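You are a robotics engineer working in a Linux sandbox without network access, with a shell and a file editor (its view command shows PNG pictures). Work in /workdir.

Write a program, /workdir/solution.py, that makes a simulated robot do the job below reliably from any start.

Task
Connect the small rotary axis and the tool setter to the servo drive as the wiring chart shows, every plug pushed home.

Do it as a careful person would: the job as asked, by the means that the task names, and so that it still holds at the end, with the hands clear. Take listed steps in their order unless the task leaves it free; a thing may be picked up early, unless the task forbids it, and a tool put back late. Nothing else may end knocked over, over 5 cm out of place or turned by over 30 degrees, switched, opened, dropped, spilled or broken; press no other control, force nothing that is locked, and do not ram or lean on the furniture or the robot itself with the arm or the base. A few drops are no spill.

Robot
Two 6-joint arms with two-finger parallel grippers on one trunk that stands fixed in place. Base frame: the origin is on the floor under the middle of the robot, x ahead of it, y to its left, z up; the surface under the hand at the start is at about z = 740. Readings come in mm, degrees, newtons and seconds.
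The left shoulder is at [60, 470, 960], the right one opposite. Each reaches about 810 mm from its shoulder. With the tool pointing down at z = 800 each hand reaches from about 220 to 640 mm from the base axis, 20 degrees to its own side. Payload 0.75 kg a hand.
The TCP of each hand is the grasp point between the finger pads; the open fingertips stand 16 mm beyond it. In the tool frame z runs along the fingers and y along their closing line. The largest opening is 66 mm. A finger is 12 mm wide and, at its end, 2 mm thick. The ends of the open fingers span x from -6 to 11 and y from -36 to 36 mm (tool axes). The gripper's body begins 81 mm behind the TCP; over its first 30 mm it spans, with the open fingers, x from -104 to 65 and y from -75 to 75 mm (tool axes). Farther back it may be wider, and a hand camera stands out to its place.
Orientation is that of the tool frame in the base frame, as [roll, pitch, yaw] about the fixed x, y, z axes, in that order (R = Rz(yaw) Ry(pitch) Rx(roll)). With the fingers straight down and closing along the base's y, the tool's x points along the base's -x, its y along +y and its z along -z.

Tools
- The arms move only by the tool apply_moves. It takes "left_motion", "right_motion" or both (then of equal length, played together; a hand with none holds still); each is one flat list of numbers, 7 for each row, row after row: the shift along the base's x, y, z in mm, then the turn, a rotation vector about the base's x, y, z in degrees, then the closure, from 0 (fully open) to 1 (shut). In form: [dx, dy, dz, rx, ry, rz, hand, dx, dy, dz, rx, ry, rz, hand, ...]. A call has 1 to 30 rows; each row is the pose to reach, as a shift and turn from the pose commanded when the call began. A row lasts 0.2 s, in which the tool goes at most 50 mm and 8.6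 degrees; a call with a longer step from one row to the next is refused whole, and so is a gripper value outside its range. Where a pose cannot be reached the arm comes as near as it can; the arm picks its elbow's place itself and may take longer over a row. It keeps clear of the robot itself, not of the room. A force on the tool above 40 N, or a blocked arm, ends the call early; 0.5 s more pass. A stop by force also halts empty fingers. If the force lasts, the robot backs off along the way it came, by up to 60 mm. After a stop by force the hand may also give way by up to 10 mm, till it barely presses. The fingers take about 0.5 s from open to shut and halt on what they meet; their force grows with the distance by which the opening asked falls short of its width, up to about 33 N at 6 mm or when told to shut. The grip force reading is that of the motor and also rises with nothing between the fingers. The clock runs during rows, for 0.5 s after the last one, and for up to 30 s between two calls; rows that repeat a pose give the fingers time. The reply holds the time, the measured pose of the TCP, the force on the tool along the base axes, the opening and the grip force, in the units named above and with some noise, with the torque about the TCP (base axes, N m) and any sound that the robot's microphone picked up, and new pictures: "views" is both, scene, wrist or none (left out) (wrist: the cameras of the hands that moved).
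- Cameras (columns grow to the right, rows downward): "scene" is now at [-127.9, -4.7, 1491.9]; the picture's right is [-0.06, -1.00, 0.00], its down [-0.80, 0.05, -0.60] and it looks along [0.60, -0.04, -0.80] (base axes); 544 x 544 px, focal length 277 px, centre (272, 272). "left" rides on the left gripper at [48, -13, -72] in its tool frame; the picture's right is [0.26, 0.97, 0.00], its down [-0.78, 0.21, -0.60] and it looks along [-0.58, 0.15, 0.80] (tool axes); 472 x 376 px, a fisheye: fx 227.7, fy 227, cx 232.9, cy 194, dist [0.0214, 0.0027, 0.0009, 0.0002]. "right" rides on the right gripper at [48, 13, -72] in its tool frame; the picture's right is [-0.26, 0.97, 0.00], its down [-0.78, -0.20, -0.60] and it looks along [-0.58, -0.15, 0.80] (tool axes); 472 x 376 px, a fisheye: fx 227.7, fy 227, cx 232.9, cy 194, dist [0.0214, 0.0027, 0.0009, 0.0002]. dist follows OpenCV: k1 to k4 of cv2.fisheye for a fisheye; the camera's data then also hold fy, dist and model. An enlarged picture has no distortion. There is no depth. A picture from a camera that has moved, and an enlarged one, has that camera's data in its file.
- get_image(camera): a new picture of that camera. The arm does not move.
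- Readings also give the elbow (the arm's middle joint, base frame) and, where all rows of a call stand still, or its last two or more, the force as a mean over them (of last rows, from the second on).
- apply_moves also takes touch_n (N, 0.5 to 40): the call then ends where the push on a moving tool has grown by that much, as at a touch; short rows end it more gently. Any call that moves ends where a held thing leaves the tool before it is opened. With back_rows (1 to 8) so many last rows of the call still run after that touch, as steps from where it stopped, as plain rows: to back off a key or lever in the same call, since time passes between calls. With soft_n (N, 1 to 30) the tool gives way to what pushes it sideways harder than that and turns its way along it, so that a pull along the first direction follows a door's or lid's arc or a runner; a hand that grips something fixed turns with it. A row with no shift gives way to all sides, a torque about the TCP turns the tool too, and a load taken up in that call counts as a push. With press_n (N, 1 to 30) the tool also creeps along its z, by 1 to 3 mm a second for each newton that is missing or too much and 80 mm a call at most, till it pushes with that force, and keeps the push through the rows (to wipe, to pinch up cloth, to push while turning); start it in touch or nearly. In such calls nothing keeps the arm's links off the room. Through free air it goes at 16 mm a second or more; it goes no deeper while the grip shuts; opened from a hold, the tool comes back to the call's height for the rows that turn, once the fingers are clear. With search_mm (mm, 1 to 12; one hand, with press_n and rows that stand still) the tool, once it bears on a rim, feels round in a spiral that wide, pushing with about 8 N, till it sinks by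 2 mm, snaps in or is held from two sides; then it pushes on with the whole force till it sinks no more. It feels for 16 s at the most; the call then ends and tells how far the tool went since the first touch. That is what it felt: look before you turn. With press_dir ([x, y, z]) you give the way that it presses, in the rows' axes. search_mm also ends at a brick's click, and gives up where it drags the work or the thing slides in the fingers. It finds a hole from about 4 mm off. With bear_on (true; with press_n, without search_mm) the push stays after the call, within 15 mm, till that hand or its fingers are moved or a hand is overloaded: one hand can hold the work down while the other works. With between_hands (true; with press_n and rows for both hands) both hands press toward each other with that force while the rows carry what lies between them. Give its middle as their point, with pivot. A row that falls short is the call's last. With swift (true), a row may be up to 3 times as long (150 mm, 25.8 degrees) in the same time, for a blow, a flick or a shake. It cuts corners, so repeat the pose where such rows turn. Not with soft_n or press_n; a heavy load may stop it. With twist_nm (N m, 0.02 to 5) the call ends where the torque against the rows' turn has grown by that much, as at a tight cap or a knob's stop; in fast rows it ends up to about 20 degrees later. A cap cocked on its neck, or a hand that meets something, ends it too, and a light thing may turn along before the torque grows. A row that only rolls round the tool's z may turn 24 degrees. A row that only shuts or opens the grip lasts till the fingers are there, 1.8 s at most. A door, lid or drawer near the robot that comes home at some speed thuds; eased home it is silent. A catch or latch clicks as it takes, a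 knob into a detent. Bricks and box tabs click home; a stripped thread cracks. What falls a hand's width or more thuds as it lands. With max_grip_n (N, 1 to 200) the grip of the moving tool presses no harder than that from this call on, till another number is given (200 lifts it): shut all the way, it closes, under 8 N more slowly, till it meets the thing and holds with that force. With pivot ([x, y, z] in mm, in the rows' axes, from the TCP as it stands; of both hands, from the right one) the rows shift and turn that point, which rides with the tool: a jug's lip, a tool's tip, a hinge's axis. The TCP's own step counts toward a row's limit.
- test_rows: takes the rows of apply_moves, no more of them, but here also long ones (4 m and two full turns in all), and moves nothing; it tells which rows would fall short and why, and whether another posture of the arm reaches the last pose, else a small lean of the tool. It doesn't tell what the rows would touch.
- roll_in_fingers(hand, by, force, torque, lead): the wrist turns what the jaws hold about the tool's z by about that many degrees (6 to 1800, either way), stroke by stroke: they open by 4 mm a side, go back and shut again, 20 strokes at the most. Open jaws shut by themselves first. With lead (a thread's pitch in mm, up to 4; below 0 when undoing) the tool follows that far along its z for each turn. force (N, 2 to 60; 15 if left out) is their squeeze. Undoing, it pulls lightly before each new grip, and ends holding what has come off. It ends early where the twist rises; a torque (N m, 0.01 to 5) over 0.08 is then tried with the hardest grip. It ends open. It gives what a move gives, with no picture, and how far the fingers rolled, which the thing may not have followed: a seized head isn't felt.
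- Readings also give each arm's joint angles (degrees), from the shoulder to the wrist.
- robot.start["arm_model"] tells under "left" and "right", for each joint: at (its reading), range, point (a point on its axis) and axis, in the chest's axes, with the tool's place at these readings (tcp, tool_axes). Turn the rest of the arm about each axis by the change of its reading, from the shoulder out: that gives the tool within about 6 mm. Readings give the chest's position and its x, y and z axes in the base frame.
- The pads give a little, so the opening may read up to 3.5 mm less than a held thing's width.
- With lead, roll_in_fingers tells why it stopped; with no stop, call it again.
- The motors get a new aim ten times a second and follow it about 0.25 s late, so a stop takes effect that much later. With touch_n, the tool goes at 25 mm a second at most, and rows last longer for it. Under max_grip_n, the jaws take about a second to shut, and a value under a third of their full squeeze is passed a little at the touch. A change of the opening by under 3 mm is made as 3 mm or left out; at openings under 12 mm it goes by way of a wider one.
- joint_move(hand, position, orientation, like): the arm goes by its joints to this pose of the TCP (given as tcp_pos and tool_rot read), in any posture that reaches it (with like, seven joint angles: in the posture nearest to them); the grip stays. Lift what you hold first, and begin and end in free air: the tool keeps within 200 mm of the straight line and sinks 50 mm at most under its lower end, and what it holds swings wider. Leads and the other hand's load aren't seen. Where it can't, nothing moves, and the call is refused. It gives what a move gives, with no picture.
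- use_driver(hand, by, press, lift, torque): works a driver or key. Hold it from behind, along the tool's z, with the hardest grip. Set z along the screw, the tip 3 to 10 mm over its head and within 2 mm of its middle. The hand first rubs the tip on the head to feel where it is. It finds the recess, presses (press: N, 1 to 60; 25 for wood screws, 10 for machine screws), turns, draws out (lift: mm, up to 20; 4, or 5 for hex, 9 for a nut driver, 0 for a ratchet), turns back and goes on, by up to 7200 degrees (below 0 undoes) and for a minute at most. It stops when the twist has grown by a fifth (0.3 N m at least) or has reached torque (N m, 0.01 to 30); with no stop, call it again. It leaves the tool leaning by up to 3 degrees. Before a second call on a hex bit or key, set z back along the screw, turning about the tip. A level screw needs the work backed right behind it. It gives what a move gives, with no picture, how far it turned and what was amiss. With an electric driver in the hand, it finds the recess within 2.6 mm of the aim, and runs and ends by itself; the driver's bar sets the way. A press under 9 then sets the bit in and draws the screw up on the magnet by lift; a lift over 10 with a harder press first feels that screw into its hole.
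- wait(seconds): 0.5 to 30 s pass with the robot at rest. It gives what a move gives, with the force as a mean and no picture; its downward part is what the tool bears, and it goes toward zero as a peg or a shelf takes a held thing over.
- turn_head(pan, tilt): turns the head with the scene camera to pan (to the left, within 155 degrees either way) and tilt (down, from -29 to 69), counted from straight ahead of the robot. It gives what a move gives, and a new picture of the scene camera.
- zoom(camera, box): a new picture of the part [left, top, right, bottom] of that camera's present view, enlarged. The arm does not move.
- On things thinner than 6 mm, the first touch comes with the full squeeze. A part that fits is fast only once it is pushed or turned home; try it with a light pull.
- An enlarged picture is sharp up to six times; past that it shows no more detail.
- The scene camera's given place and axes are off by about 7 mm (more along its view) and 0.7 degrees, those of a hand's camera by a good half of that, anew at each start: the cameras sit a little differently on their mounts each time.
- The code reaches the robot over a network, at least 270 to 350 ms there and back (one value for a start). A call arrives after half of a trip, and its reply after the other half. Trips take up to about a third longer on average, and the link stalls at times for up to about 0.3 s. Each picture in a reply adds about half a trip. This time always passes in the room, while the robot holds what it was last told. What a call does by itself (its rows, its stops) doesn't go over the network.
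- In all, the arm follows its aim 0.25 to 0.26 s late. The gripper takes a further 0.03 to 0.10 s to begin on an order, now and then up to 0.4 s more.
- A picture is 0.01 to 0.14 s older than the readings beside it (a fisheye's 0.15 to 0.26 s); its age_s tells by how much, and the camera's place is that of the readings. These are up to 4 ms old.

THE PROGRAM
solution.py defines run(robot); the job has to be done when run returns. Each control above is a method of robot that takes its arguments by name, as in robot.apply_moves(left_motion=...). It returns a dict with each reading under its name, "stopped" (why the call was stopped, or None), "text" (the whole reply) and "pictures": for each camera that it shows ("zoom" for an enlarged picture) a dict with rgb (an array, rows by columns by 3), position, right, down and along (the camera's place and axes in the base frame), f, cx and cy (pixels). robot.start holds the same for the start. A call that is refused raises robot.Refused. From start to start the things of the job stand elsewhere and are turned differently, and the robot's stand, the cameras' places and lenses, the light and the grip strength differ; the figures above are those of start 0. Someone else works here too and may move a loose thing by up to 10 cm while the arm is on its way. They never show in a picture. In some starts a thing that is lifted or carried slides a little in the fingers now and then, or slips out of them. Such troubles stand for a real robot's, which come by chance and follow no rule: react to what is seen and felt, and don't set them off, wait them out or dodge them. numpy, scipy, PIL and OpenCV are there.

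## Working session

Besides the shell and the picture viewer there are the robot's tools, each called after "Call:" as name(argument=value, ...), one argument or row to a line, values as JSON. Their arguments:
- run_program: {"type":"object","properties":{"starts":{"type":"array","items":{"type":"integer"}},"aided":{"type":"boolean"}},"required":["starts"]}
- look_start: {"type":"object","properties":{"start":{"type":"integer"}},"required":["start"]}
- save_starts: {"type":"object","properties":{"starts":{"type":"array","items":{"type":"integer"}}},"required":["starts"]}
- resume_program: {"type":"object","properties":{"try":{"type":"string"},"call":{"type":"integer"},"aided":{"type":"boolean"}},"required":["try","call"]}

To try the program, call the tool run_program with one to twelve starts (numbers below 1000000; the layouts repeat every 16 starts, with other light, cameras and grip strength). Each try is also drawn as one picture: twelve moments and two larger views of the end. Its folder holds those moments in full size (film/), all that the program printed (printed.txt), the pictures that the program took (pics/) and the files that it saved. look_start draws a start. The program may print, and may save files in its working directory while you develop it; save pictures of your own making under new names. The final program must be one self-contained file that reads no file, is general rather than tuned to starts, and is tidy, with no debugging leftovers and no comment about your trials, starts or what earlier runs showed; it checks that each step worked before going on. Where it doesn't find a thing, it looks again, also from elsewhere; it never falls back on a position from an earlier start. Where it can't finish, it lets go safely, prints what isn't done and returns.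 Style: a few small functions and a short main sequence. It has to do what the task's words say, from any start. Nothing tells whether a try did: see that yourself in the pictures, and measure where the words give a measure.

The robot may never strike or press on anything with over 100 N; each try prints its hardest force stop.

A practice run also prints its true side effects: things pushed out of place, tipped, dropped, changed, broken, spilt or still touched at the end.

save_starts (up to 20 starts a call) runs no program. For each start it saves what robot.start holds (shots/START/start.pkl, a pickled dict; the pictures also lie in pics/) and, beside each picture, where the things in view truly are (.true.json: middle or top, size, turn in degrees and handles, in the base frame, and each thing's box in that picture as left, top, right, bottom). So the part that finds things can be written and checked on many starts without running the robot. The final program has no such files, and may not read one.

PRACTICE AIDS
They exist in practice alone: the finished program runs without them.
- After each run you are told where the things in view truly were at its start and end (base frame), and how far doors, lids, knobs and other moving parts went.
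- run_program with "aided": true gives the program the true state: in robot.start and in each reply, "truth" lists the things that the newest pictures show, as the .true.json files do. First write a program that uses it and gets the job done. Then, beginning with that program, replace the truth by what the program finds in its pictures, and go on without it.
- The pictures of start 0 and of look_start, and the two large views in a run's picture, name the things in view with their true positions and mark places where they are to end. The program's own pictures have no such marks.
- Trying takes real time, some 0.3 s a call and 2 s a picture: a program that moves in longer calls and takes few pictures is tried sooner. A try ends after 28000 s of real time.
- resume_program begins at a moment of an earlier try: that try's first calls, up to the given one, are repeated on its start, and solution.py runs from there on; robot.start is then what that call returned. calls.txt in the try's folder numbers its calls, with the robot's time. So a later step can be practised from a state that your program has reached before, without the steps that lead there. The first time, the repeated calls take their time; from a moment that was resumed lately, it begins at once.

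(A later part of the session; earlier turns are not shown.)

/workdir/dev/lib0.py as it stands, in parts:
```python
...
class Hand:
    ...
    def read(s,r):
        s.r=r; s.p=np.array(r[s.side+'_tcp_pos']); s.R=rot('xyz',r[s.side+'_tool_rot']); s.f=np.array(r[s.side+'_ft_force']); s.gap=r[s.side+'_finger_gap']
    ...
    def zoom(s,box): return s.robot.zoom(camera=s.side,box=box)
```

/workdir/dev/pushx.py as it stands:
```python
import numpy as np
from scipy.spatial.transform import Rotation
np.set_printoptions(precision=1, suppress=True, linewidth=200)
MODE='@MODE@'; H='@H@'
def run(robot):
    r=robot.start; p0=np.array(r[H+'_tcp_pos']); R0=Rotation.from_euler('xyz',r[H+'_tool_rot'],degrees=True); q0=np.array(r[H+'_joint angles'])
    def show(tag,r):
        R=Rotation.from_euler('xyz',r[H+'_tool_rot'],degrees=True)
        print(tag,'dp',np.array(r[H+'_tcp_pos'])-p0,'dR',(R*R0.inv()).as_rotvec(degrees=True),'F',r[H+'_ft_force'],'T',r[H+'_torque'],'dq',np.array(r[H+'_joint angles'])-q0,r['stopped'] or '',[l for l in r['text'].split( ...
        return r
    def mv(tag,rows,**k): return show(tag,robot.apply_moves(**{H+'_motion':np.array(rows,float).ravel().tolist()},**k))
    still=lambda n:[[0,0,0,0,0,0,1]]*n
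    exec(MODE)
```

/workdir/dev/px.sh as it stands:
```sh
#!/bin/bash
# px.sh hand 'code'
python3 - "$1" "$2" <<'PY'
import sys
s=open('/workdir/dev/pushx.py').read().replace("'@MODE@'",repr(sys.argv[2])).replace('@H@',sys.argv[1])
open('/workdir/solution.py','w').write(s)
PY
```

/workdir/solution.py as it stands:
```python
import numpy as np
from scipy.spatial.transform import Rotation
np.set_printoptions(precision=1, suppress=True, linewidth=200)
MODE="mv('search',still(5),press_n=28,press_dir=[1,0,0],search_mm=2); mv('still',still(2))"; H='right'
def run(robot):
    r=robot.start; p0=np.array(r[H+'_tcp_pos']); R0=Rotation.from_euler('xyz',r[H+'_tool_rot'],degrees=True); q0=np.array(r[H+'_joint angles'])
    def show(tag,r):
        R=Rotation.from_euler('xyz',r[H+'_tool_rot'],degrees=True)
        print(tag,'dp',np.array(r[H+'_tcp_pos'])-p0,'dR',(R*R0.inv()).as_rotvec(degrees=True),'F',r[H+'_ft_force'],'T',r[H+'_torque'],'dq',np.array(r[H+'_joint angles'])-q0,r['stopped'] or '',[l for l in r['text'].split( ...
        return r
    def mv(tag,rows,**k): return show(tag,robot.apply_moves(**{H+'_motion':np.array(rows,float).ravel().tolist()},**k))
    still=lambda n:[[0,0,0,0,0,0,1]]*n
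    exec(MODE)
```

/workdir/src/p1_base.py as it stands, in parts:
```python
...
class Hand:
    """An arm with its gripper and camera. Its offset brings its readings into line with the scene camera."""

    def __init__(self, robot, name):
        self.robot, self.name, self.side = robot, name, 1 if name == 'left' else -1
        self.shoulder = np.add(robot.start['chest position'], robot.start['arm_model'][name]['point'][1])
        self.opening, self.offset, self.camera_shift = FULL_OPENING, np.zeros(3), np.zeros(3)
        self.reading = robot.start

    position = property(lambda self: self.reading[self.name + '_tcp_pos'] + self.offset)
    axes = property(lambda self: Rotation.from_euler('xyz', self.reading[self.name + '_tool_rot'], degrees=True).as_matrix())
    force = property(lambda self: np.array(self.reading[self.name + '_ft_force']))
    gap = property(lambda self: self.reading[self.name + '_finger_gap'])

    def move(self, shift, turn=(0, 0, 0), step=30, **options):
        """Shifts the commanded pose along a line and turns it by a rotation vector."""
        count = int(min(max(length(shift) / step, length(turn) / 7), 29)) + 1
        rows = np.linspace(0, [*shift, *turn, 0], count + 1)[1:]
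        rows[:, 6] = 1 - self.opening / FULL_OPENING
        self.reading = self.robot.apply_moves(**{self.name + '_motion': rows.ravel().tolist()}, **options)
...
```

```bash
cd /workdir; grep -n -B1 'final miss' runs/012_start19/log.txt | grep ' t: ' | cut -c1-160; grep -n 'final miss' runs/012_start19/log.txt | wc -l; python3 - <<'EOF'
import re
L=open('/workdir/runs/012_start19/log.txt').read().split('\n')
C={l.split()[1]:l.split()[0] for l in open('/workdir/runs/012_start19/calls.txt') if 'apply' in l}
for i,l in enumerate(L):
    if 'final miss' in l:
        t=re.search(r't: ([\d.]+)',L[i-1]).group(1)
        tr=[x for x in L[:i] if 'tip-ring' in x][-1]
        pu=[x for x in L[i:] if x.startswith('PUSH')][0]
        print(C.get(t),t,l,tr,pu[:60])
EOF
```

```text
70-    r t: 72.2 by [ 3.5  0.1 -0.1] [0. 0. 0.] p [534.1 -99.  796.1] F [-4.2 -1.9  0.3] gap 15.30 
117-    r t: 109.9 by [-0.  -0.7 -0.3] [0. 0. 0.] p [537.5 -97.4 797.3] F [-1.7 -1.5  0.6] gap 15.10 
218-    r t: 203.6 by [0.1 4.4 4.7] [0. 0. 0.] p [ 532.7 -206.   794.4] F [-1.3 -1.1 -0.8] gap 15.10 
312-    r t: 304.2 by [-0.  -0.   0.7] [0. 0. 0.] p [ 535.5 -204.3  796.5] F [-3.9 -2.3  0.4] gap 15.30  stops so far: 1, the hardest at 44 N
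389-    r t: 379.2 by [ 3.2 -0.4 -2.1] [0. 0. 0.] p [ 510.6 -213.9  821.1] F [-2.  -0.7  0.9] gap 15.10  stops so far: 1, the hardest at 44 N
538-    l t: 533.0 by [ 0.   0.6 -0.1] [0. 0. 0.] p [542.3 200.5 792.6] F [-3.4 -1.8  4.4] gap 15.50  stops so far: 2, the hardest at 44 N
580-    l t: 565.6 by [ 0.   0.6 -0. ] [0. 0. 0.] p [544.3 202.  792.1] F [-1.4 -0.4  2.4] gap 15.30  stops so far: 2, the hardest at 44 N
680-    l t: 674.2 by [3.5 0.  0.3] [0. 0. 0.] p [535.6  41.1 791. ] F [-7.7  6.1  2.1] gap 15.60  stops so far: 2, the hardest at 44 N
726-    l t: 711.7 by [ 0.   0.7 -0. ] [0. 0. 0.] p [538.6  42.2 791.4] F [-6.5  5.9  3.7] gap 15.50  stops so far: 2, the hardest at 44 N
774-    l t: 750.8 by [ 0.   0.4 -0.5] [0. 0. 0.] p [540.3  42.7 788.6] F [-4.   1.8  3.5] gap 15.60  stops so far: 2, the hardest at 44 N
846-    l t: 823.4 by [ 2.4 -0.3  0.5] [0. 0. 0.] p [535.8  44.3 792.2] F [-3.4  2.2  0.2] gap 15.60  stops so far: 2, the hardest at 44 N
891-    l t: 859.4 by [ 3.6 -0.  -0.8] [0. 0. 0.] p [540.3  45.8 791.2] F [-3.9  3.1  1. ] gap 15.60  stops so far: 2, the hardest at 44 N
1001-    l t: 958.0 by [ 0.   0.7 -0.5] [0. 0. 0.] p [537.5  40.3 791.3] F [-7.2  5.1  5.4] gap 15.60  stops so far: 3, the hardest at 44 N
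1046-    l t: 994.6 by [ 3.4  0.4 -0.3] [0. 0. 0.] p [540.7  43.1 789.7] F [-6.5  5.2  2.8] gap 15.60  stops so far: 3, the hardest at 44 N
1097-    l t: 1037.1 by [-0.  -1.9  2.7] [0. 0. 0.] p [543.6  46.4 784. ] F [-3.2  2.4 -0.5] gap 15.60  stops so far: 3, the hardest at 44 N
1164-    l t: 1103.5 by [ 0.   0.5 -0.5] [0. 0. 0.] p [537.5  41.2 791.7] F [-3.5  2.9  2.5] gap 15.60  stops so far: 4, the hardest at 47 N
1209-    l t: 1139.9 by [3.2 0.1 0.3] [0. 0. 0.] p [538.8  42.9 789.6] F [-6.7  5.4  2.5] gap 15.50  stops so far: 4, the hardest at 47 N
1260-    l t: 1182.2 by [-0.  -0.4  1.2] [0. 0. 0.] p [539.3  43.5 785.2] F [-1.2  0.1 -0.3] gap 15.30  stops so far: 4, the hardest at 47 N
1335-    l t: 1256.2 by [ 0.   0.4 -0.6] [0. 0. 0.] p [539.7  95.2 790. ] F [-6.1  4.2  3.5] gap 15.50  stops so far: 4, the hardest at 47 N
1379-    l t: 1290.6 by [ 2.6 -0.3 -0.3] [0. 0. 0.] p [540.7  97.8 790.1] F [-4.6  3.3  0.7] gap 15.50  stops so far: 4, the hardest at 47 N
1423-    l t: 1325.8 by [ 0.   0.5 -0.4] [0. 0. 0.] p [542.3  97.5 786. ] F [-4.6  1.7  2.6] gap 15.30  stops so far: 4, the hardest at 47 N
1586-    l t: 1501.5 by [ 0.   1.2 -1.4] [0. 0. 0.] p [532.  106.5 797.7] F [-2.3 -5.2 -4.4] gap 15.30  stops so far: 6, the hardest at 47 N
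1632-    l t: 1540.6 by [  0.1   4.6 -10.8] [0. 0. 0.] p [526.8  92.6 794.1] F [-2.9  1.5  1.8] gap 15.30 stopped in row 1 (left hand): the force on the tool pa
23
52 72.2   final miss [ 0.2  0.2 -0.4]   tip-ring [-4.5 -0.1  0.1] angle [-0.  -0.4] PUSH blue right clicked False travel 9.07 F [-29.6  -0.5  -1
85 109.9   final miss [-1.  -0.1  0.1]   tip-ring [-4.5 -0.7  0.8] angle [-0.1 -0.3] PUSH blue right clicked True travel 10.68 F [-24.   -2.6   1
155 203.6   final miss [1.7 0.2 1.6]   tip-ring [-1.6  1.8 12. ] angle [-0.1  0.9] PUSH green right clicked False travel 26.37 F [-14.8  -5.7  
222 304.2   final miss [-0.5 -0.1  0.6]   tip-ring [-4.3 -1.  -0.5] angle [-0.1 -0.3] PUSH green right clicked True travel 11.29 F [-20.7  -5.9   
274 379.2   final miss [0.5 0.1 0.5]   tip-ring [-4.2  0.4  2.1] angle [-0.1  1.6] PUSH green right clicked False travel 27.16 F [-28.8   3.2  
381 533.0   final miss [-0.2  0.6  0. ]   tip-ring [-4.8 -0.6 -0.3] angle [-0.  -0.2] PUSH yellow left clicked False travel 7.20 F [-34.6   9.3   
409 565.6   final miss [-0.1  0.5 -0. ]   tip-ring [-3.5 -0.1  0.3] angle [-0.1 -0. ] PUSH yellow left clicked True travel 10.50 F [-26.7   8.8   
486 674.2   final miss [ 1.9  0.3 -0.2]   tip-ring [-4.5 -0.  -0.3] angle [-0.3 -0.3] PUSH orange left clicked False travel 7.32 F [-33.9  10.5   
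518 711.7   final miss [ 0.5  0.5 -0. ]   tip-ring [-5.2 -0.1  1.6] angle [-0.   0.2] PUSH orange left clicked False travel 7.32 F [-28.1   5.1  -
552 750.8   final miss [-0.7  0.4 -0.4]   tip-ring [-3.2  0.6 -2.1] angle [0.3 0. ] PUSH orange left clicked False travel 6.52 F [-32.3   9.5   
606 823.4   final miss [-0.3  0.   0. ]   tip-ring [-3.4  0.3 -0.5] angle [0.3 0.3] PUSH orange left clicked False travel 6.73 F [-30.6   3.5  -
637 859.4   final miss [ 0.3 -0.2 -0.3]   tip-ring [-4.6  0.   2. ] angle [0.7 0.2] PUSH orange left clicked False travel 6.53 F [-26.7   4.9  -
716 958.0   final miss [-0.2  0.9 -0.3]   tip-ring [-4.   0.2  0.5] angle [-0.  -0.2] PUSH orange left clicked False travel 5.82 F [-28.4   1.8   
747 994.6   final miss [0.9 0.2 0.3]   tip-ring [-4.4 -0.4  1.5] angle [-0.6  0.3] PUSH orange left clicked False travel 7.62 F [-30.3   6.6  -
784 1037.1   final miss [ 0.5 -2.6  2.1]   tip-ring [-4.9 -0.  -0.7] angle [-0.4 -0.2] PUSH orange left clicked False travel 4.87 F [-8.5  6.3  6.5
833 1103.5   final miss [ 0.3  0.3 -0.4]   tip-ring [-4.9 -1.   0.9] angle [ 0.  -0.3] PUSH orange left clicked False travel 5.02 F [-26.1   4.4  -
864 1139.9   final miss [ 0.2 -0.3 -0.1]   tip-ring [-4.2 -0.1  0.9] angle [-2.1  0.2] PUSH orange left clicked False travel 5.03 F [-33.2   9.   -
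901 1182.2   final miss [ 0.4 -0.6  1.3]   tip-ring [-4.4 -0.5 -1.7] angle [-0.1 -0. ] PUSH orange left clicked False travel 7.54 F [-31.5   6.7   
957 1256.2   final miss [ 0.3  0.4 -0.5]   tip-ring [-5.6 -0.2  0.9] angle [-2.8 -0. ] PUSH blue left clicked False travel 4.92 F [-34.7   8.3  -2.
987 1290.6   final miss [ 0.1 -0.3 -0.3]   tip-ring [-3.6  0.3  1.5] angle [-0.4 -0.3] PUSH blue left clicked False travel 7.73 F [-34.   12.5  -1.
1017 1325.8   final miss [-0.8  0.5 -0.3]   tip-ring [-3.6 -0.2 -1.6] angle [-0.3 -0.2] PUSH blue left clicked False travel 1.02 F [-32.5  -1.9  -9.
1137 1501.5   final miss [ 9.4  0.7 -2.3]   tip-ring [-16.    4.1 -14.8] angle [  0.6 -25.5] PUSH blue left clicked False travel 15.12 F [-1.2 -0.3 -0.3]
1169 1540.6   final miss [ 18.    4.8 -11.6]   tip-ring [-24.2  -1.7  11.1] angle [1.1 0.4] PUSH blue left clicked False travel 0.21 F [ 3.4 -1.1  6.8]
```

```bash
cd /workdir; dev/px.sh left "mv('search',still(5),press_n=28,press_dir=[1,0,0],search_mm=2); mv('still',still(2))"; sed -n 655,700p runs/012_start19/log.txt | cut -c1-150
```

```text
    l t: 659.9 by [107.4 132.9  14.2] [-29.2  12.4  54.6] p [463.7  36.1 843.3] F [ 2.9 -3.9 -1.4] gap 15.60  stops so far: 2, the hardest at 44 N
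    l t: 661.3 by [ 33.    4.5 -36.2] [-1.8  0.9 -1.6] p [496.7  43.3 827.8] F [-2.9  2.5  1.7] gap 15.60  stops so far: 2, the hardest at 44 N
  fit_plug #156 orange [505.   38.  819.3] -1.97 1.78 score 0.94 share 0.84
  fit_ring #156 [507.5  60.6 821. ] [-29.5   9.4] score 0.41 share 0.10
  tip-ring [-43.8   2.9  33.9] angle [-1.1  1.8]
    l t: 664.6 by [ 12.  -3. -33.] [0.  1.8 1.1] p [509.5  38.8 795.5] F [-3.   2.4  0.7] gap 15.60  stops so far: 2, the hardest at 44 N
  fit_plug #157 orange [517.2  34.2 786.7] -1.10 0.20 score 0.93 share 0.83
  fit_ring #157 [567.8  35.6 782.3] [-1.6 -2.8] score 0.77 share 0.70
  tip-ring [-28.7  -2.1   3.1] angle [0.5 3. ]
    l t: 666.6 by [ 6.2  2.7 -1.5] [ 0.1  3.  -0.5] p [515.6  42.  792.6] F [-3.   3.5  1.3] gap 15.60  stops so far: 2, the hardest at 44 N
  fit_plug #158 orange [522.8  37.3 783.3] -1.12 -2.78 score 0.93 share 0.78
  fit_ring #158 [566.3  36.2 782.4] [-0.8 -0.6] score 0.61 share 0.67
  tip-ring [-21.5   0.6  -0.4] angle [-0.3 -2.1]
    l t: 668.6 by [ 6.1 -0.5 -0.7] [-0.  -2.1  0.3] p [521.1  42.  791.4] F [-2.8  3.9  1.5] gap 15.60  stops so far: 2, the hardest at 44 N
  fit_plug #159 orange [528.6  37.4 782.4] -1.09 -1.23 score 0.93 share 0.81
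  fit_ring #159 [565.5  36.4 782.8] [-0.8 -0.6] score 0.54 share 0.53
  tip-ring [-14.9   0.7  -1. ] angle [-0.3 -0.6]
    l t: 670.5 by [ 5.9 -0.5  1. ] [0. 0. 0.] p [527.3  40.  793.2] F [-4.4  4.   1.6] gap 15.60  stops so far: 2, the hardest at 44 N
  fit_plug #160 orange [534.9  35.1 784.4] -1.05 -0.90 score 0.92 share 0.81
  fit_ring #160 [567.4  36.2 782.2] [-0.8 -0.6] score 0.49 share 0.54
  tip-ring [-10.5  -1.5   1.7] angle [-0.2 -0.3]
    l t: 672.5 by [ 6.5  1.5 -1.7] [0. 0. 0.] p [534.   41.4 790.5] F [-4.6  3.2  0.5] gap 15.60  stops so far: 2, the hardest at 44 N
  fit_plug #161 orange [541.5  36.6 781.9] -1.07 -0.91 score 0.93 share 0.80
  fit_ring #161 [568.   36.2 781.8] [-0.8 -0.6] score 0.34 share 0.42
  tip-ring [-4.5 -0.  -0.3] angle [-0.3 -0.3]
    l t: 674.2 by [3.5 0.  0.3] [0. 0. 0.] p [535.6  41.1 791. ] F [-7.7  6.1  2.1] gap 15.60  stops so far: 2, the hardest at 44 N
  final miss [ 1.9  0.3 -0.2]
    l t: 675.2 by [ 3.   0.3 -0.2] [0. 0. 0.] p [535.8  40.8 790.9] F [-12.    8.3   4.8] gap 15.50  stops so far: 2, the hardest at 44 N
    l t: 676.3 by [ 3.   0.6 -0.1] [-0.  -0.3  0.1] p [535.9  40.2 790.4] F [-15.1   9.5   7. ] gap 15.50  stops so far: 2, the hardest at 44 N
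    l t: 677.3 by [3.  1.2 0.4] [-0.2 -0.1  0. ] p [536.1  39.4 789. ] F [-16.    9.3   5.5] gap 15.60  stops so far: 2, the hardest at 44 N
    l t: 678.3 by [3.  2.  1.8] [-0.3 -0.1  0.2] p [536.1  38.8 788. ] F [-17.1   8.6   4.6] gap 15.50  stops so far: 2, the hardest at 44 N
    l t: 679.4 by [3.  2.6 2.8] [-0.2 -0.3  0.5] p [536.3  38.7 787.9] F [-16.9   4.7   4.8] gap 15.50  stops so far: 2, the hardest at 44 N
    l t: 680.4 by [3.  2.7 2.9] [-0.2 -0.3  0.3] p [536.4  38.8 787.9] F [-18.    6.4   3.3] gap 15.50  stops so far: 2, the hardest at 44 N
    l t: 681.4 by [3.  2.6 2.9] [ 0.  -0.4  0.4] p [539.   39.5 788.7] F [-8.4 -6.1 -4.1] gap 15.50  stops so far: 2, the hardest at 44 N
    l t: 682.5 by [3.  1.9 2.1] [-0.2  0.4  0.6] p [539.1  39.5 788.8] F [-11.3  -2.5  -5. ] gap 15.50  stops so far: 2, the hardest at 44 N
    l t: 683.5 by [3.  1.9 2. ] [-0.   0.1  0.3] p [539.2  39.6 789.1] F [-11.1  -3.6  -5.8] gap 15.50  stops so far: 2, the hardest at 44 N
    l t: 684.7 by [3.  1.8 1.7] [ 0.1 -0.4  0.1] p [539.7  40.  789.5] F [-13.   -5.7  -4.8] gap 15.50  stops so far: 2, the hardest at 44 N
    l t: 685.7 by [3.  1.4 1.3] [-0.4 -0.2  0.2] p [540.7  40.4 790.1] F [-13.2  -4.7  -6. ] gap 15.50  stops so far: 2, the hardest at 44 N
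    l t: 687.0 by [3.  1.  0.7] [-0.1 -0.2  0.1] p [541.2  40.5 790. ] F [-17.1  -5.3  -5.1] gap 15.50  stops so far: 2, the hardest at 44 N
    l t: 688.0 by [3.  0.8 0.8] [-0.  -0.3  0.2] p [541.2  40.6 790.1] F [-20.  -2.  -3.] gap 15.50  stops so far: 2, the hardest at 44 N
    l t: 689.0 by [3.  0.7 0.7] [-0.1 -0.2  0.1] p [541.6  40.4 790.1] F [-26.9   4.2  -1.2] gap 15.50  stops so far: 2, the hardest at 44 N
    l t: 690.1 by [3.  0.9 0.7] [-0.  -0.3  0.1] p [542.6  40.3 790. ] F [-29.1   2.6  -0.5] gap 15.50  stops so far: 2, the hardest at 44 N
    l t: 691.1 by [3.  1.  0.8] [-0.2 -0.3  0.1] p [542.9  40.  789.9] F [-33.9  10.5   2.9] gap 15.50  stops so far: 2, the hardest at 44 N
PUSH orange left clicked False travel 7.32 F [-33.9  10.5   2.9]
    l t: 692.5 by [-41.1 -24.7 -23.1] [ 1.8  3.  -3.1] p [543.   39.2 789.7] F [-11.4   7.9  13.9] gap 15.50  stops so far: 2, the hardest at 44 N
    l t: 694.5 by [-25.5   2.6   1.1] [0. 0. 0.] p [517.   48.  767.2] F [ 3.7 -3.5 -2. ] gap 15.50  stops so far: 2, the hardest at 44 N
```

Call:
resume_program(
  try="012_start19",
  call=486,
  aided=true,
)

```text
start 19: the program ran to its end; ended at 681 s after 2 calls; force stops 2, the hardest at 44 N; side effects: cb orange b is still touched; picture: runs/014_start19/film.png
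truly, at the start (base frame, mm): orange lead middle [301.0, 37.0, 743.0]; orange plug middle [304.0, 280.0, 748.0], turned -1.0 degrees; orange plug middle [298.0, -205.0, 748.0], turned -1.0 degrees; green lead middle [375.0, 20.0, 743.0]; green plug middle [361.0, 262.0, 748.0], turned 3.0 degrees; green plug middle [388.0, -223.0, 748.0], turned 3.0 degrees; blue lead middle [454.0, 61.0, 743.0]; blue plug middle [452.0, 303.0, 748.0], turned 0.0 degrees; blue plug middle [455.0, -182.0, 748.0], turned 0.0 degrees; yellow lead middle [498.0, 217.0, 744.0]; yellow plug middle [478.0, 50.0, 748.0], turned -3.0 degrees; stepped top jaw middle [393.0, 545.0, 760.0], turned 3.0 degrees; stepped top jaw middle [478.0, 545.0, 760.0], turned -4.0 degrees
truly, at the end (base frame, mm): orange lead middle [353.0, 89.0, 751.0]; orange plug middle [290.0, 297.0, 749.0], turned -8.0 degrees; orange plug middle [533.0, 27.0, 786.0], turned 99.0 degrees; green lead middle [404.0, -220.0, 750.0]; green plug middle [454.0, -204.0, 749.0], turned -86.0 degrees; green plug middle [536.0, -214.0, 786.0], turned -75.0 degrees; blue lead middle [437.0, 77.0, 751.0]; blue plug middle [432.0, 315.0, 749.0], turned -21.0 degrees; blue plug middle [537.0, -106.0, 787.0], turned -178.0 degrees; yellow lead middle [481.0, 258.0, 753.0]; yellow plug middle [537.0, 191.0, 787.0], turned -104.0 degrees; wiring chart middle [777.0, 21.0, 873.0], turned -93.0 degrees; rest pad middle [427.0, -627.0, 761.0], turned -90.0 degrees; heel post middle [427.0, -669.0, 771.0], turned -90.0 degrees; locating pin middle [473.0, -627.0, 769.0], turned -90.0 degrees; pin holder middle [450.0, -690.0, 748.0], turned -90.0 degrees
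search dp [ 7.9 -1.1 -0.4] dR [ 1.   1.4 -1.3] F [-4.5, 3.4, 8.0] T [0.08, 0.07, 0.03] dq [-0.9  1.6  0.  -3.8  4.   4.3 -5.1] stopped in row 5 (left hand): it sank and bears again, or is held from two sides; the commanded pose is now the measured one ['t: 679.6', 'the left tool went since the first touch: [7.1, -1.3, -0.3]', 'stops so far: 2, the hardest at 44 N', 'stopped in row 5 (left hand): it sank and bears again, or is held from two sides; the commanded pose is now the measured one']
still dp [ 7.8 -1.  -0.4] dR [ 1.   1.4 -1.3] F [-2.5, 2.4, 3.2] T [0.07, 0.1, -0.04] dq [-0.9  1.5  0.  -3.8  3.9  4.2 -5. ]  ['t: 680.8', 'stops so far: 2, the hardest at 44 N']
```

```bash
cd /workdir; dev/px.sh left "
mv('search',still(5),press_n=30,press_dir=[1,0,0],search_mm=2)
mv('press',still(15),press_n=30,press_dir=[1,0,0])
z=robot.zoom(camera='left',box=[133,65,333,265])
mv('soft',still(15),press_n=30,press_dir=[1,0,0],soft_n=3)
rows=[[0,0,0,0,2*np.sin(k/2.),2*(1-np.cos(k/2.)),1] for k in range(1,26)]
mv('wiggle',rows,press_n=30,press_dir=[1,0,0])
z=robot.zoom(camera='left',box=[133,65,333,265])
mv('roll',[[0,0,0,k,0,0,1] for k in range(1,26)],press_n=30,press_dir=[1,0,0])
z=robot.zoom(camera='left',box=[133,65,333,265])
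"
```

```text
(no output)
```

Call:
resume_program(
  try="012_start19",
  call=486,
  aided=true,
)

```text
start 19: the program ran to its end; ended at 689 s after 8 calls; force stops 4, the hardest at 60 N; side effects: cb orange b is still touched; picture: runs/015_start19/film.png
truly, at the start (base frame, mm): orange lead middle [301.0, 37.0, 743.0]; orange plug middle [304.0, 280.0, 748.0], turned -1.0 degrees; orange plug middle [298.0, -205.0, 748.0], turned -1.0 degrees; green lead middle [375.0, 20.0, 743.0]; green plug middle [361.0, 262.0, 748.0], turned 3.0 degrees; green plug middle [388.0, -223.0, 748.0], turned 3.0 degrees; blue lead middle [454.0, 61.0, 743.0]; blue plug middle [452.0, 303.0, 748.0], turned 0.0 degrees; blue plug middle [455.0, -182.0, 748.0], turned 0.0 degrees; yellow lead middle [498.0, 217.0, 744.0]; yellow plug middle [478.0, 50.0, 748.0], turned -3.0 degrees; stepped top jaw middle [393.0, 545.0, 760.0], turned 3.0 degrees; stepped top jaw middle [478.0, 545.0, 760.0], turned -4.0 degrees
truly, at the end (base frame, mm): orange lead middle [354.0, 91.0, 754.0]; orange plug middle [290.0, 297.0, 749.0], turned -8.0 degrees; orange plug middle [534.0, 29.0, 789.0], turned 87.0 degrees; green lead middle [404.0, -220.0, 750.0]; green plug middle [454.0, -204.0, 749.0], turned -86.0 degrees; green plug middle [536.0, -214.0, 786.0], turned -75.0 degrees; blue lead middle [437.0, 77.0, 751.0]; blue plug middle [432.0, 315.0, 749.0], turned -21.0 degrees; blue plug middle [537.0, -106.0, 787.0], turned -178.0 degrees; yellow lead middle [481.0, 258.0, 753.0]; yellow plug middle [537.0, 191.0, 787.0], turned -104.0 degrees; wiring chart middle [777.0, 21.0, 873.0], turned -93.0 degrees; rest pad middle [427.0, -627.0, 761.0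], turned -90.0 degrees; heel post middle [427.0, -669.0, 771.0], turned -90.0 degrees; locating pin middle [473.0, -627.0, 769.0], turned -90.0 degrees; pin holder middle [450.0, -690.0, 748.0], turned -90.0 degrees
9, 3.8, 8.2] T [0.09, 0.08, 0.04] dq [-0.9  1.6  0.  -3.9  3.9  4.4 -5. ] stopped in row 5 (left hand): it sank and bears again, or is held from two sides; the commanded pose is now the measured one ['t: 679.6', 'the left tool went since the first touch: [7.1, -1.3, -0.3]', 'stops so far: 2, the hardest at 44 N', 'stopped in row 5 (left hand): it sank and bears again, or is held from two sides; the commanded pose is now the measured one']
press dp [21.9 -4.1 -8.2] dR [ 2.5  4.  -2.5] F [-7.7, 7.2, 9.6] T [-0.11, 0.17, -0.1] dq [ -2.1   5.8   0.  -12.2   6.3  11.7  -8.4] stopped in row 11 (left hand): the force on the tool passed its limit at 50 N (the readings are from after the stop); the commanded pose is now the measured one ['t: 682.4', 'heard: snap', 'stops so far: 3, the hardest at 50 N', 'stopped in row 11 (left hand): the force on the tool passed its limit at 50 N (the readings are from after the stop); the commanded pose is now the measured one']
soft dp [22.7 -3.6 -7.8] dR [ 3.7  5.6 -3. ] F [-7.8, 7.0, 11.0] T [-0.12, 0.13, -0.1] dq [ -2.4   6.6   0.  -14.8   6.2  15.4  -8.5] stopped in row 4 (left hand): the force on the tool passed its limit at 47 N (the readings are from after the stop); the commanded pose is now the measured one ['t: 684.6', 'stops so far: 4, the hardest at 50 N', 'stopped in row 4 (left hand): the force on the tool passed its limit at 47 N (the readings are from after the stop); the commanded pose is now the measured one']
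wiggle dp [22.4 -2.8 -7.9] dR [ 5.3  7.  -4.6] F [-7.4, 7.7, 9.8] T [0.07, -0.29, 0.12] dq [ -2.6   7.5   0.  -17.4   6.5  19.5 -10.2] stopped in row 4 (left hand): the force on the tool passed its limit at 47 N (the readings are from after the stop); the commanded pose is now the measured one ['t: 686.0', 'stops so far: 5, the hardest at 50 N', 'stopped in row 4 (left hand): the force on the tool passed its limit at 47 N (the readings are from after the stop); the commanded pose is now the measured one']
roll dp [21.4 -2.6 -7.3] dR [ 7.5  8.6 -4.6] F [-6.8, 5.4, 9.8] T [0.33, -0.32, 0.28] dq [ -2.4   8.7   0.  -20.8   4.5  24.3  -8.3] stopped in row 4 (left hand): the force on the tool passed its limit at 60 N (the readings are from after the stop); the commanded pose is now the measured one ['t: 688.0', 'stops so far: 6, the hardest at 60 N', 'stopped in row 4 (left hand): the force on the tool passed its limit at 60 N (the readings are from after the stop); the commanded pose is now the measured one']
```

```bash
cd /workdir; cat runs/015_start19/printed.txt | head -2 | cut -c1-300; ls runs/015_start19/pics | tail; python3 - <<'EOF'
import cv2,glob,numpy as np
f=sorted(glob.glob('/workdir/runs/015_start19/pics/*zoom.png'))[-3:]
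cv2.imwrite('/workdir/dev/a.png',np.hstack([cv2.resize(cv2.imread(x),(600,600)) for x in f]))
EOF
```

```text
search dp [ 7.9 -1.1 -0.5] dR [ 0.9  1.5 -1.3] F [-4.9, 3.8, 8.2] T [0.09, 0.08, 0.04] dq [-0.9  1.6  0.  -3.9  3.9  4.4 -5. ] stopped in row 5 (left hand): it sank and bears again, or is held from two sides; the commanded pose is now the measured one ['t: 679.6', 'the left tool went since the first
press dp [21.9 -4.1 -8.2] dR [ 2.5  4.  -2.5] F [-7.7, 7.2, 9.6] T [-0.11, 0.17, -0.1] dq [ -2.1   5.8   0.  -12.2   6.3  11.7  -8.4] stopped in row 11 (left hand): the force on the tool passed its limit at 50 N (the readings are from after the stop); the commanded pose is now the measured one ['t: 
542_zoom.json
542_zoom.png
545_zoom.json
545_zoom.png
547_zoom.json
547_zoom.png
```

View /workdir/dev/a.png

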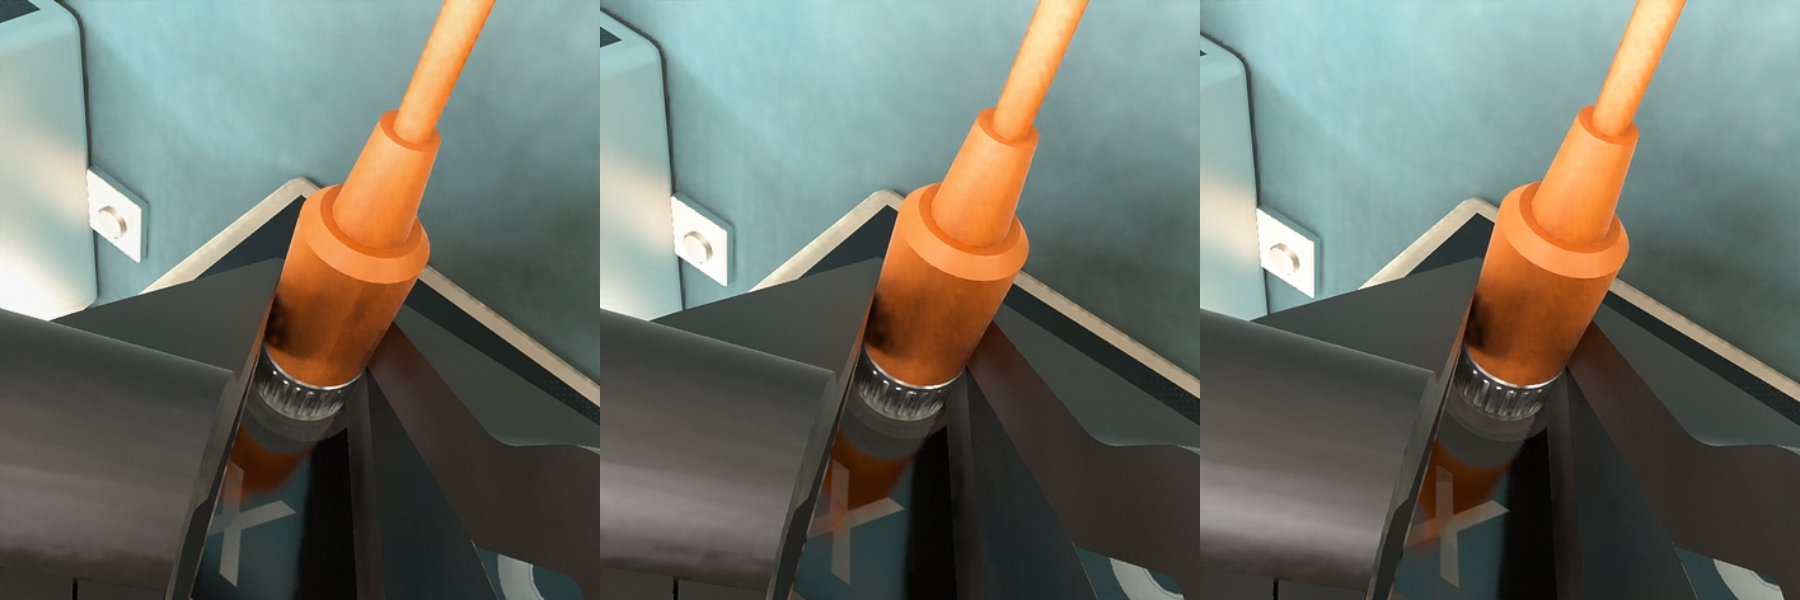

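```bash
cd /workdir; dev/px.sh left "
import json
r=robot.get_image(camera='left')
print([t for t in r['truth'] if 'orange' in json.dumps(t) or 'X4' in json.dumps(t)])
print(json.dumps(robot.start.get('arm_model',None))[:1500])
print(robot.start['left_joint angles'])
"
```

```text
(no output)
```

Call:
resume_program(
  try="012_start19",
  call=486,
  aided=true,
)

```text
start 19: the program ran to its end; ended at 675 s after 1 calls; force stops 0; side effects: cb orange b is still touched; picture: runs/016_start19/film.png
truly, at the start (base frame, mm): orange lead middle [301.0, 37.0, 743.0]; orange plug middle [304.0, 280.0, 748.0], turned -1.0 degrees; orange plug middle [298.0, -205.0, 748.0], turned -1.0 degrees; green lead middle [375.0, 20.0, 743.0]; green plug middle [361.0, 262.0, 748.0], turned 3.0 degrees; green plug middle [388.0, -223.0, 748.0], turned 3.0 degrees; blue lead middle [454.0, 61.0, 743.0]; blue plug middle [452.0, 303.0, 748.0], turned 0.0 degrees; blue plug middle [455.0, -182.0, 748.0], turned 0.0 degrees; yellow lead middle [498.0, 217.0, 744.0]; yellow plug middle [478.0, 50.0, 748.0], turned -3.0 degrees; stepped top jaw middle [393.0, 545.0, 760.0], turned 3.0 degrees; stepped top jaw middle [478.0, 545.0, 760.0], turned -4.0 degrees
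truly, at the end (base frame, mm): orange lead middle [349.0, 90.0, 753.0]; orange plug middle [291.0, 297.0, 749.0], turned -3.0 degrees; orange plug middle [527.0, 28.0, 787.0], turned 89.0 degrees; green lead middle [404.0, -220.0, 750.0]; green plug middle [454.0, -204.0, 749.0], turned -86.0 degrees; green plug middle [536.0, -214.0, 786.0], turned -75.0 degrees; blue lead middle [437.0, 77.0, 751.0]; blue plug middle [432.0, 315.0, 749.0], turned -21.0 degrees; blue plug middle [537.0, -106.0, 787.0], turned -178.0 degrees; yellow lead middle [481.0, 258.0, 753.0]; yellow plug middle [537.0, 191.0, 787.0], turned -104.0 degrees; wiring chart middle [777.0, 21.0, 873.0], turned -93.0 degrees; rest pad middle [427.0, -627.0, 761.0], turned -90.0 degrees; heel post middle [427.0, -669.0, 771.0], turned -90.0 degrees; locating pin middle [473.0, -627.0, 769.0], turned -90.0 degrees; pin holder middle [450.0, -690.0, 748.0], turned -90.0 degrees
[{'name': 'orange lead', 'centre': [349.0, 90.0, 753.0], 'corners': [[289.0, 269.0, 749.0], [373.0, -3.0, 754.0], [498.0, 28.0, 787.0], [289.0, 269.0, 749.0]], 'top_z': 787.0}, {'name': 'orange plug', 'centre': [291.0, 297.0, 749.0], 'size': [17.0, 17.0, 57.0], 'yaw': -3.0, 'tilt': 90, 'foot_top_z': [737.0, 760.0]}, {'name': 'orange plug', 'centre': [527.0, 28.0, 787.0], 'size': [17.0, 17.0, 57.0], 'yaw': 89.0, 'tilt': 89, 'foot_top_z': [774.0, 799.0]}]
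{"left": {"at": [42.51, 15.31, 0.0, 82.6, 0.1, 82.75, 42.44], "range": [[-175.0, 175.0], [-104.0, 70.0], [0.0, 0.0], [2.0, 178.0], [-175.0, 175.0], [-105.0, 126.0], [-175.0, 175.0]], "point": [[60.0, 470.0, -48.0], [60.0, 470.0, 0.0], [60.0, 470.0, 0.0], [160.7, 377.7, 273.6], [306.8, 243.8, 246.1], [379.8, 176.9, 232.3], [378.8, 177.6, 127.6]], "axis": [[0.0, 0.0, -1.0], [0.6757, 0.7372, 0.0], [0.0, 0.0, 0.0], [0.6757, 0.7372, 0.0], [-0.7302, 0.6692, 0.1376], [0.6755, 0.7374, -0.0018], [0.0097, -0.0064, 0.9999]], "slides": [false, false, false, false, false, false, false], "tcp": [377.9, 178.2, 32.6], "tool_axes": [[-1.0, 0.0001, 0.0089], [0.0002, 1.0, 0.0064], [-0.0089, 0.0064, -0.9999]]}, "right": {"at": [50.22, 8.03, 0.0, 73.75, 0.01, 98.89, 50.11], "range": [[-175.0, 175.0], [-104.0, 70.0], [0.0, 0.0], [2.0, 178.0], [-175.0, 175.0], [-105.0, 126.0], [-175.0, 175.0]], "point": [[60.0, -470.0, -48.1], [60.0, -470.0, 0.0], [60.0, -470.0, 0.0], [124.5, -392.5, 288.7], [251.2, -240.3, 317.3], [314.5, -164.3, 331.6], [313.7, -165.2, 226.9]], "axis": [[0.0, 0.0, 1.0], [-0.7685, 0.6398, 0.0], [0.0, 0.0, 0.0], [-0.7685, 0.6398, 0.0], [0.6332, 0.7606, 0.143], [-0.7686, 0.6398, 0.0002], [-0.0076, -0.0089, -0.9999]], "slides": [false, false, false, false, false, false, false], "tcp": [313.1, -166.1, 131.9], "tool_axes": [[-1.0, -0.0012, 0.0069], [-0.0013, 1.0, -0.0089], [-0.0069, -0.0089, -0.9999]]}}
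[43.6, 47.8, 0.0, 76.5, 3.8, 15.2, 48.8]
```

```bash
cd /workdir; cat > dev/pushx.py <<'EOF'
import numpy as np, pickle
from scipy.spatial.transform import Rotation
np.set_printoptions(precision=1, suppress=True, linewidth=200)
MODE='@MODE@'; H='@H@'
def run(robot):
    r=robot.start; p0=np.array(r[H+'_tcp_pos']); R0=Rotation.from_euler('xyz',r[H+'_tool_rot'],degrees=True); q0=np.array(r[H+'_joint angles'])
    S={'c':np.zeros(6),'r':r}; D=[]; out=open('log.txt','w'); M=robot.start['arm_model'][H]
    def jac(r):
        q=np.array(r[H+'_joint angles']); P=np.array(M['point'],float); A=np.array(M['axis'],float); t=np.array(M['tcp'],float); J=[]
        for i in range(7):
            if i==2: continue
            R=Rotation.from_rotvec(A[i]/np.linalg.norm(A[i])*np.radians(q[i]-M['at'][i])); o=P[i].copy()
            P[i+1:]=R.apply(P[i+1:]-o)+o if i<6 else P[i+1:]; A[i+1:]=R.apply(A[i+1:]) if i<6 else A[i+1:]; t=R.apply(t-o)+o
        for i in (0,1,3,4,5,6): J.append([*np.cross(A[i],t-P[i]),*A[i]])
        return np.array(J).T
    def state(r=None):
        r=r or S['r']; R=Rotation.from_euler('xyz',r[H+'_tool_rot'],degrees=True)
        return np.array([*(np.array(r[H+'_tcp_pos'])-p0),*(R*R0.inv()).as_rotvec(degrees=True)])
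    def show(tag,r):
        S['r']=r; tr=''
        pl=[t for t in r.get('truth',[]) if 'plug' in t['name'] and np.linalg.norm(np.array(t['centre'])-p0)<45]
        if pl and r['pictures']:
            pl=min(pl,key=lambda t:np.linalg.norm(np.array(t['centre'])-p0-[-8,-5,-5])); ld=[c for t in r['truth'] if t['name']==pl['name'].replace('plug','lead') for c in t['corners'] if np.linalg.norm(np.array(c)-pl['centre'])<35]
            tr=f"true {np.array(pl['centre'],int)} {np.array(ld[0],int) if ld else ''} {pl['yaw']} {pl['tilt']}"
        print(tag,'c',S['c'],'d',state(r),'F',r[H+'_ft_force'],tr,'STOP '+r['stopped'][28:60] if r['stopped'] else '',*[l for l in r['text'].split('\n') if l.startswith(('heard','the'))],file=out,flush=True)
        D.append((S['c'].copy(),state(r),r[H+'_ft_force'],r[H+'_torque'],r[H+'_joint angles'],jac(r))); pickle.dump(D,open('d.pkl','wb'))
        return r
    def mv(tag,rows,**k):
        rows=np.array(rows,float); r=robot.apply_moves(**{H+'_motion':rows.ravel().tolist()},**k); S['c']=state(r) if r['stopped'] else S['c']+rows[-1,:6]
        return show(tag,r)
    still=lambda n:[[0,0,0,0,0,0,1]]*n
    exec(MODE,{**globals(),**locals()})
EOF
dev/px.sh left "
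mv('search',still(5),press_n=10,press_dir=[1,0,0],search_mm=2,views='wrist')
for k in range(12): mv('x',[[3,0,0,0,0,0,1]],views='wrist')
for k in range(10): mv('z',[[0,0,3,0,0,0,1]],views='wrist')
"
```

```text
(no output)
```

Call:
resume_program(
  try="012_start19",
  call=486,
  aided=true,
)

```text
start 19: the program ran to its end; ended at 706 s after 23 calls; force stops 1, the hardest at 40 N; side effects: cb orange b is still touched; picture: runs/017_start19/film.png
truly, at the start (base frame, mm): orange lead middle [301.0, 37.0, 743.0]; orange plug middle [304.0, 280.0, 748.0], turned -1.0 degrees; orange plug middle [298.0, -205.0, 748.0], turned -1.0 degrees; green lead middle [375.0, 20.0, 743.0]; green plug middle [361.0, 262.0, 748.0], turned 3.0 degrees; green plug middle [388.0, -223.0, 748.0], turned 3.0 degrees; blue lead middle [454.0, 61.0, 743.0]; blue plug middle [452.0, 303.0, 748.0], turned 0.0 degrees; blue plug middle [455.0, -182.0, 748.0], turned 0.0 degrees; yellow lead middle [498.0, 217.0, 744.0]; yellow plug middle [478.0, 50.0, 748.0], turned -3.0 degrees; stepped top jaw middle [393.0, 545.0, 760.0], turned 3.0 degrees; stepped top jaw middle [478.0, 545.0, 760.0], turned -4.0 degrees
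truly, at the end (base frame, mm): orange lead middle [351.0, 90.0, 752.0]; orange plug middle [290.0, 297.0, 749.0], turned -8.0 degrees; orange plug middle [528.0, 28.0, 788.0], turned 92.0 degrees; green lead middle [404.0, -220.0, 750.0]; green plug middle [454.0, -204.0, 749.0], turned -86.0 degrees; green plug middle [536.0, -214.0, 786.0], turned -75.0 degrees; blue lead middle [437.0, 77.0, 751.0]; blue plug middle [432.0, 315.0, 749.0], turned -21.0 degrees; blue plug middle [537.0, -106.0, 787.0], turned -178.0 degrees; yellow lead middle [481.0, 258.0, 753.0]; yellow plug middle [537.0, 191.0, 787.0], turned -104.0 degrees; wiring chart middle [777.0, 21.0, 873.0], turned -93.0 degrees; rest pad middle [427.0, -627.0, 761.0], turned -90.0 degrees; heel post middle [427.0, -669.0, 771.0], turned -90.0 degrees; locating pin middle [473.0, -627.0, 769.0], turned -90.0 degrees; pin holder middle [450.0, -690.0, 748.0], turned -90.0 degrees
```

```bash
cd /workdir; cat $(ls -d runs/* | tail -1)/log.txt
```

```text
search c [ 6.5 -0.4  0.8  0.6  0.6 -0.7] d [ 6.5 -0.4  0.8  0.6  0.6 -0.7] F [-3.8, 2.6, 5.8] true [532  28 787] [504  27 786] 94.0 92 STOP : it sank and bears again, or is the left tool went since the first touch: [5.9, -0.4, 0.8]
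x c [ 9.5 -0.4  0.8  0.6  0.6 -0.7] d [ 6.4 -0.3  0.9  0.6  0.6 -0.8] F [-6.3, 5.2, 1.2] true [532  28 787] [504  27 786] 94.0 92 
x c [12.5 -0.4  0.8  0.6  0.6 -0.7] d [ 6.7 -0.2  1.   0.8  1.1 -0.9] F [-10.7, 8.1, 0.6] true [532  28 787] [504  27 787] 93.0 91 
x c [15.5 -0.4  0.8  0.6  0.6 -0.7] d [ 7.  -0.3  0.5  0.7  1.6 -0.9] F [-18.7, 14.0, 4.3] true [532  28 787] [504  26 787] 94.0 91 
x c [18.5 -0.4  0.8  0.6  0.6 -0.7] d [ 7.8 -1.2 -0.6  0.9  2.  -1. ] F [-22.5, 17.9, 7.5] true [533  27 786] [505  24 785] 99.0 94 
x c [21.5 -0.4  0.8  0.6  0.6 -0.7] d [ 8.3 -1.9 -1.4  1.1  2.3 -1.1] F [-28.2, 22.1, 9.1] true [533  26 786] [505  23 783] 101.0 95 
x c [24.5 -0.4  0.8  0.6  0.6 -0.7] d [10.1 -2.1 -2.5  1.2  2.4 -1.4] F [-28.0, 20.8, 8.9] true [533  26 785] [505  23 782] 102.0 96 
x c [27.5 -0.4  0.8  0.6  0.6 -0.7] d [12.1 -2.9 -3.8  1.4  2.5 -1.4] F [-27.8, 20.5, 8.2] true [533  26 785] [505  23 782] 103.0 97 
x c [30.5 -0.4  0.8  0.6  0.6 -0.7] d [13.4 -3.1 -5.1  1.4  2.6 -1.6] F [-29.2, 21.1, 7.9] true [533  26 785] [505  23 782] 103.0 97 
x c [33.5 -0.4  0.8  0.6  0.6 -0.7] d [16.4 -3.8 -6.3  1.7  2.5 -1.9] F [-26.7, 19.0, 5.5] true [533  26 785] [505  23 782] 103.0 97 
x c [36.5 -0.4  0.8  0.6  0.6 -0.7] d [19.1 -4.2 -8.   1.6  2.6 -1.9] F [-26.1, 17.8, 4.5] true [533  27 787] [505  26 786] 96.0 93 
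x c [19.6 -4.2 -8.   1.9  3.2 -1.7] d [19.6 -4.2 -8.   1.9  3.2 -1.7] F [-10.1, 8.2, 10.4] true [534  27 787] [505  25 786] 96.0 93 STOP : the force on the tool passed i
x c [22.6 -4.2 -8.   1.9  3.2 -1.7] d [19.5 -4.1 -7.9  1.9  3.1 -1.8] F [-8.6, 7.1, 4.7] true [534  27 787] [505  25 786] 96.0 93 
z c [22.6 -4.2 -5.   1.9  3.2 -1.7] d [19.5 -4.  -7.9  1.9  3.3 -1.9] F [-5.7, 4.3, 3.3] true [534  27 787] [505  25 786] 96.0 93 
z c [22.6 -4.2 -2.   1.9  3.2 -1.7] d [19.4 -3.9 -7.9  1.9  3.3 -1.9] F [-2.3, 1.0, 2.3] true [534  27 787] [505  25 786] 96.0 93 
z c [22.6 -4.2  1.   1.9  3.2 -1.7] d [19.3 -3.8 -7.8  1.9  3.4 -2. ] F [1.4, -1.9, -1.7] true [533  27 787] [505  26 786] 96.0 93 
z c [22.6 -4.2  4.   1.9  3.2 -1.7] d [19.  -3.7 -7.8  2.   3.4 -2. ] F [3.0, -5.1, -2.2] true [533  28 787] [505  26 786] 95.0 92 
z c [22.6 -4.2  7.   1.9  3.2 -1.7] d [18.  -3.9 -7.8  2.2  3.5 -2. ] F [2.3, -4.5, -1.9] true [532  28 787] [504  26 786] 95.0 92 
z c [22.6 -4.2 10.   1.9  3.2 -1.7] d [17.  -3.9 -7.7  2.5  3.8 -2.1] F [1.7, -3.7, -2.4] true [531  28 787] [503  26 786] 95.0 92 
z c [22.6 -4.2 13.   1.9  3.2 -1.7] d [16.3 -3.9 -7.7  2.6  4.1 -2.1] F [2.1, -3.1, -4.0] true [531  28 787] [502  26 787] 94.0 92 
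z c [22.6 -4.2 16.   1.9  3.2 -1.7] d [16.  -3.7 -7.5  2.8  4.3 -2.2] F [3.4, -4.5, -7.7] true [530  28 788] [502  27 787] 94.0 91 
z c [22.6 -4.2 19.   1.9  3.2 -1.7] d [14.6 -3.7 -7.5  2.9  4.5 -2.2] F [1.6, -4.2, -4.1] true [529  28 788] [500  27 788] 93.0 91 
z c [22.6 -4.2 22.   1.9  3.2 -1.7] d [13.7 -3.4 -7.2  3.1  4.9 -2.2] F [1.0, -3.2, -5.9] true [528  28 788] [499  27 788] 92.0 90 
```

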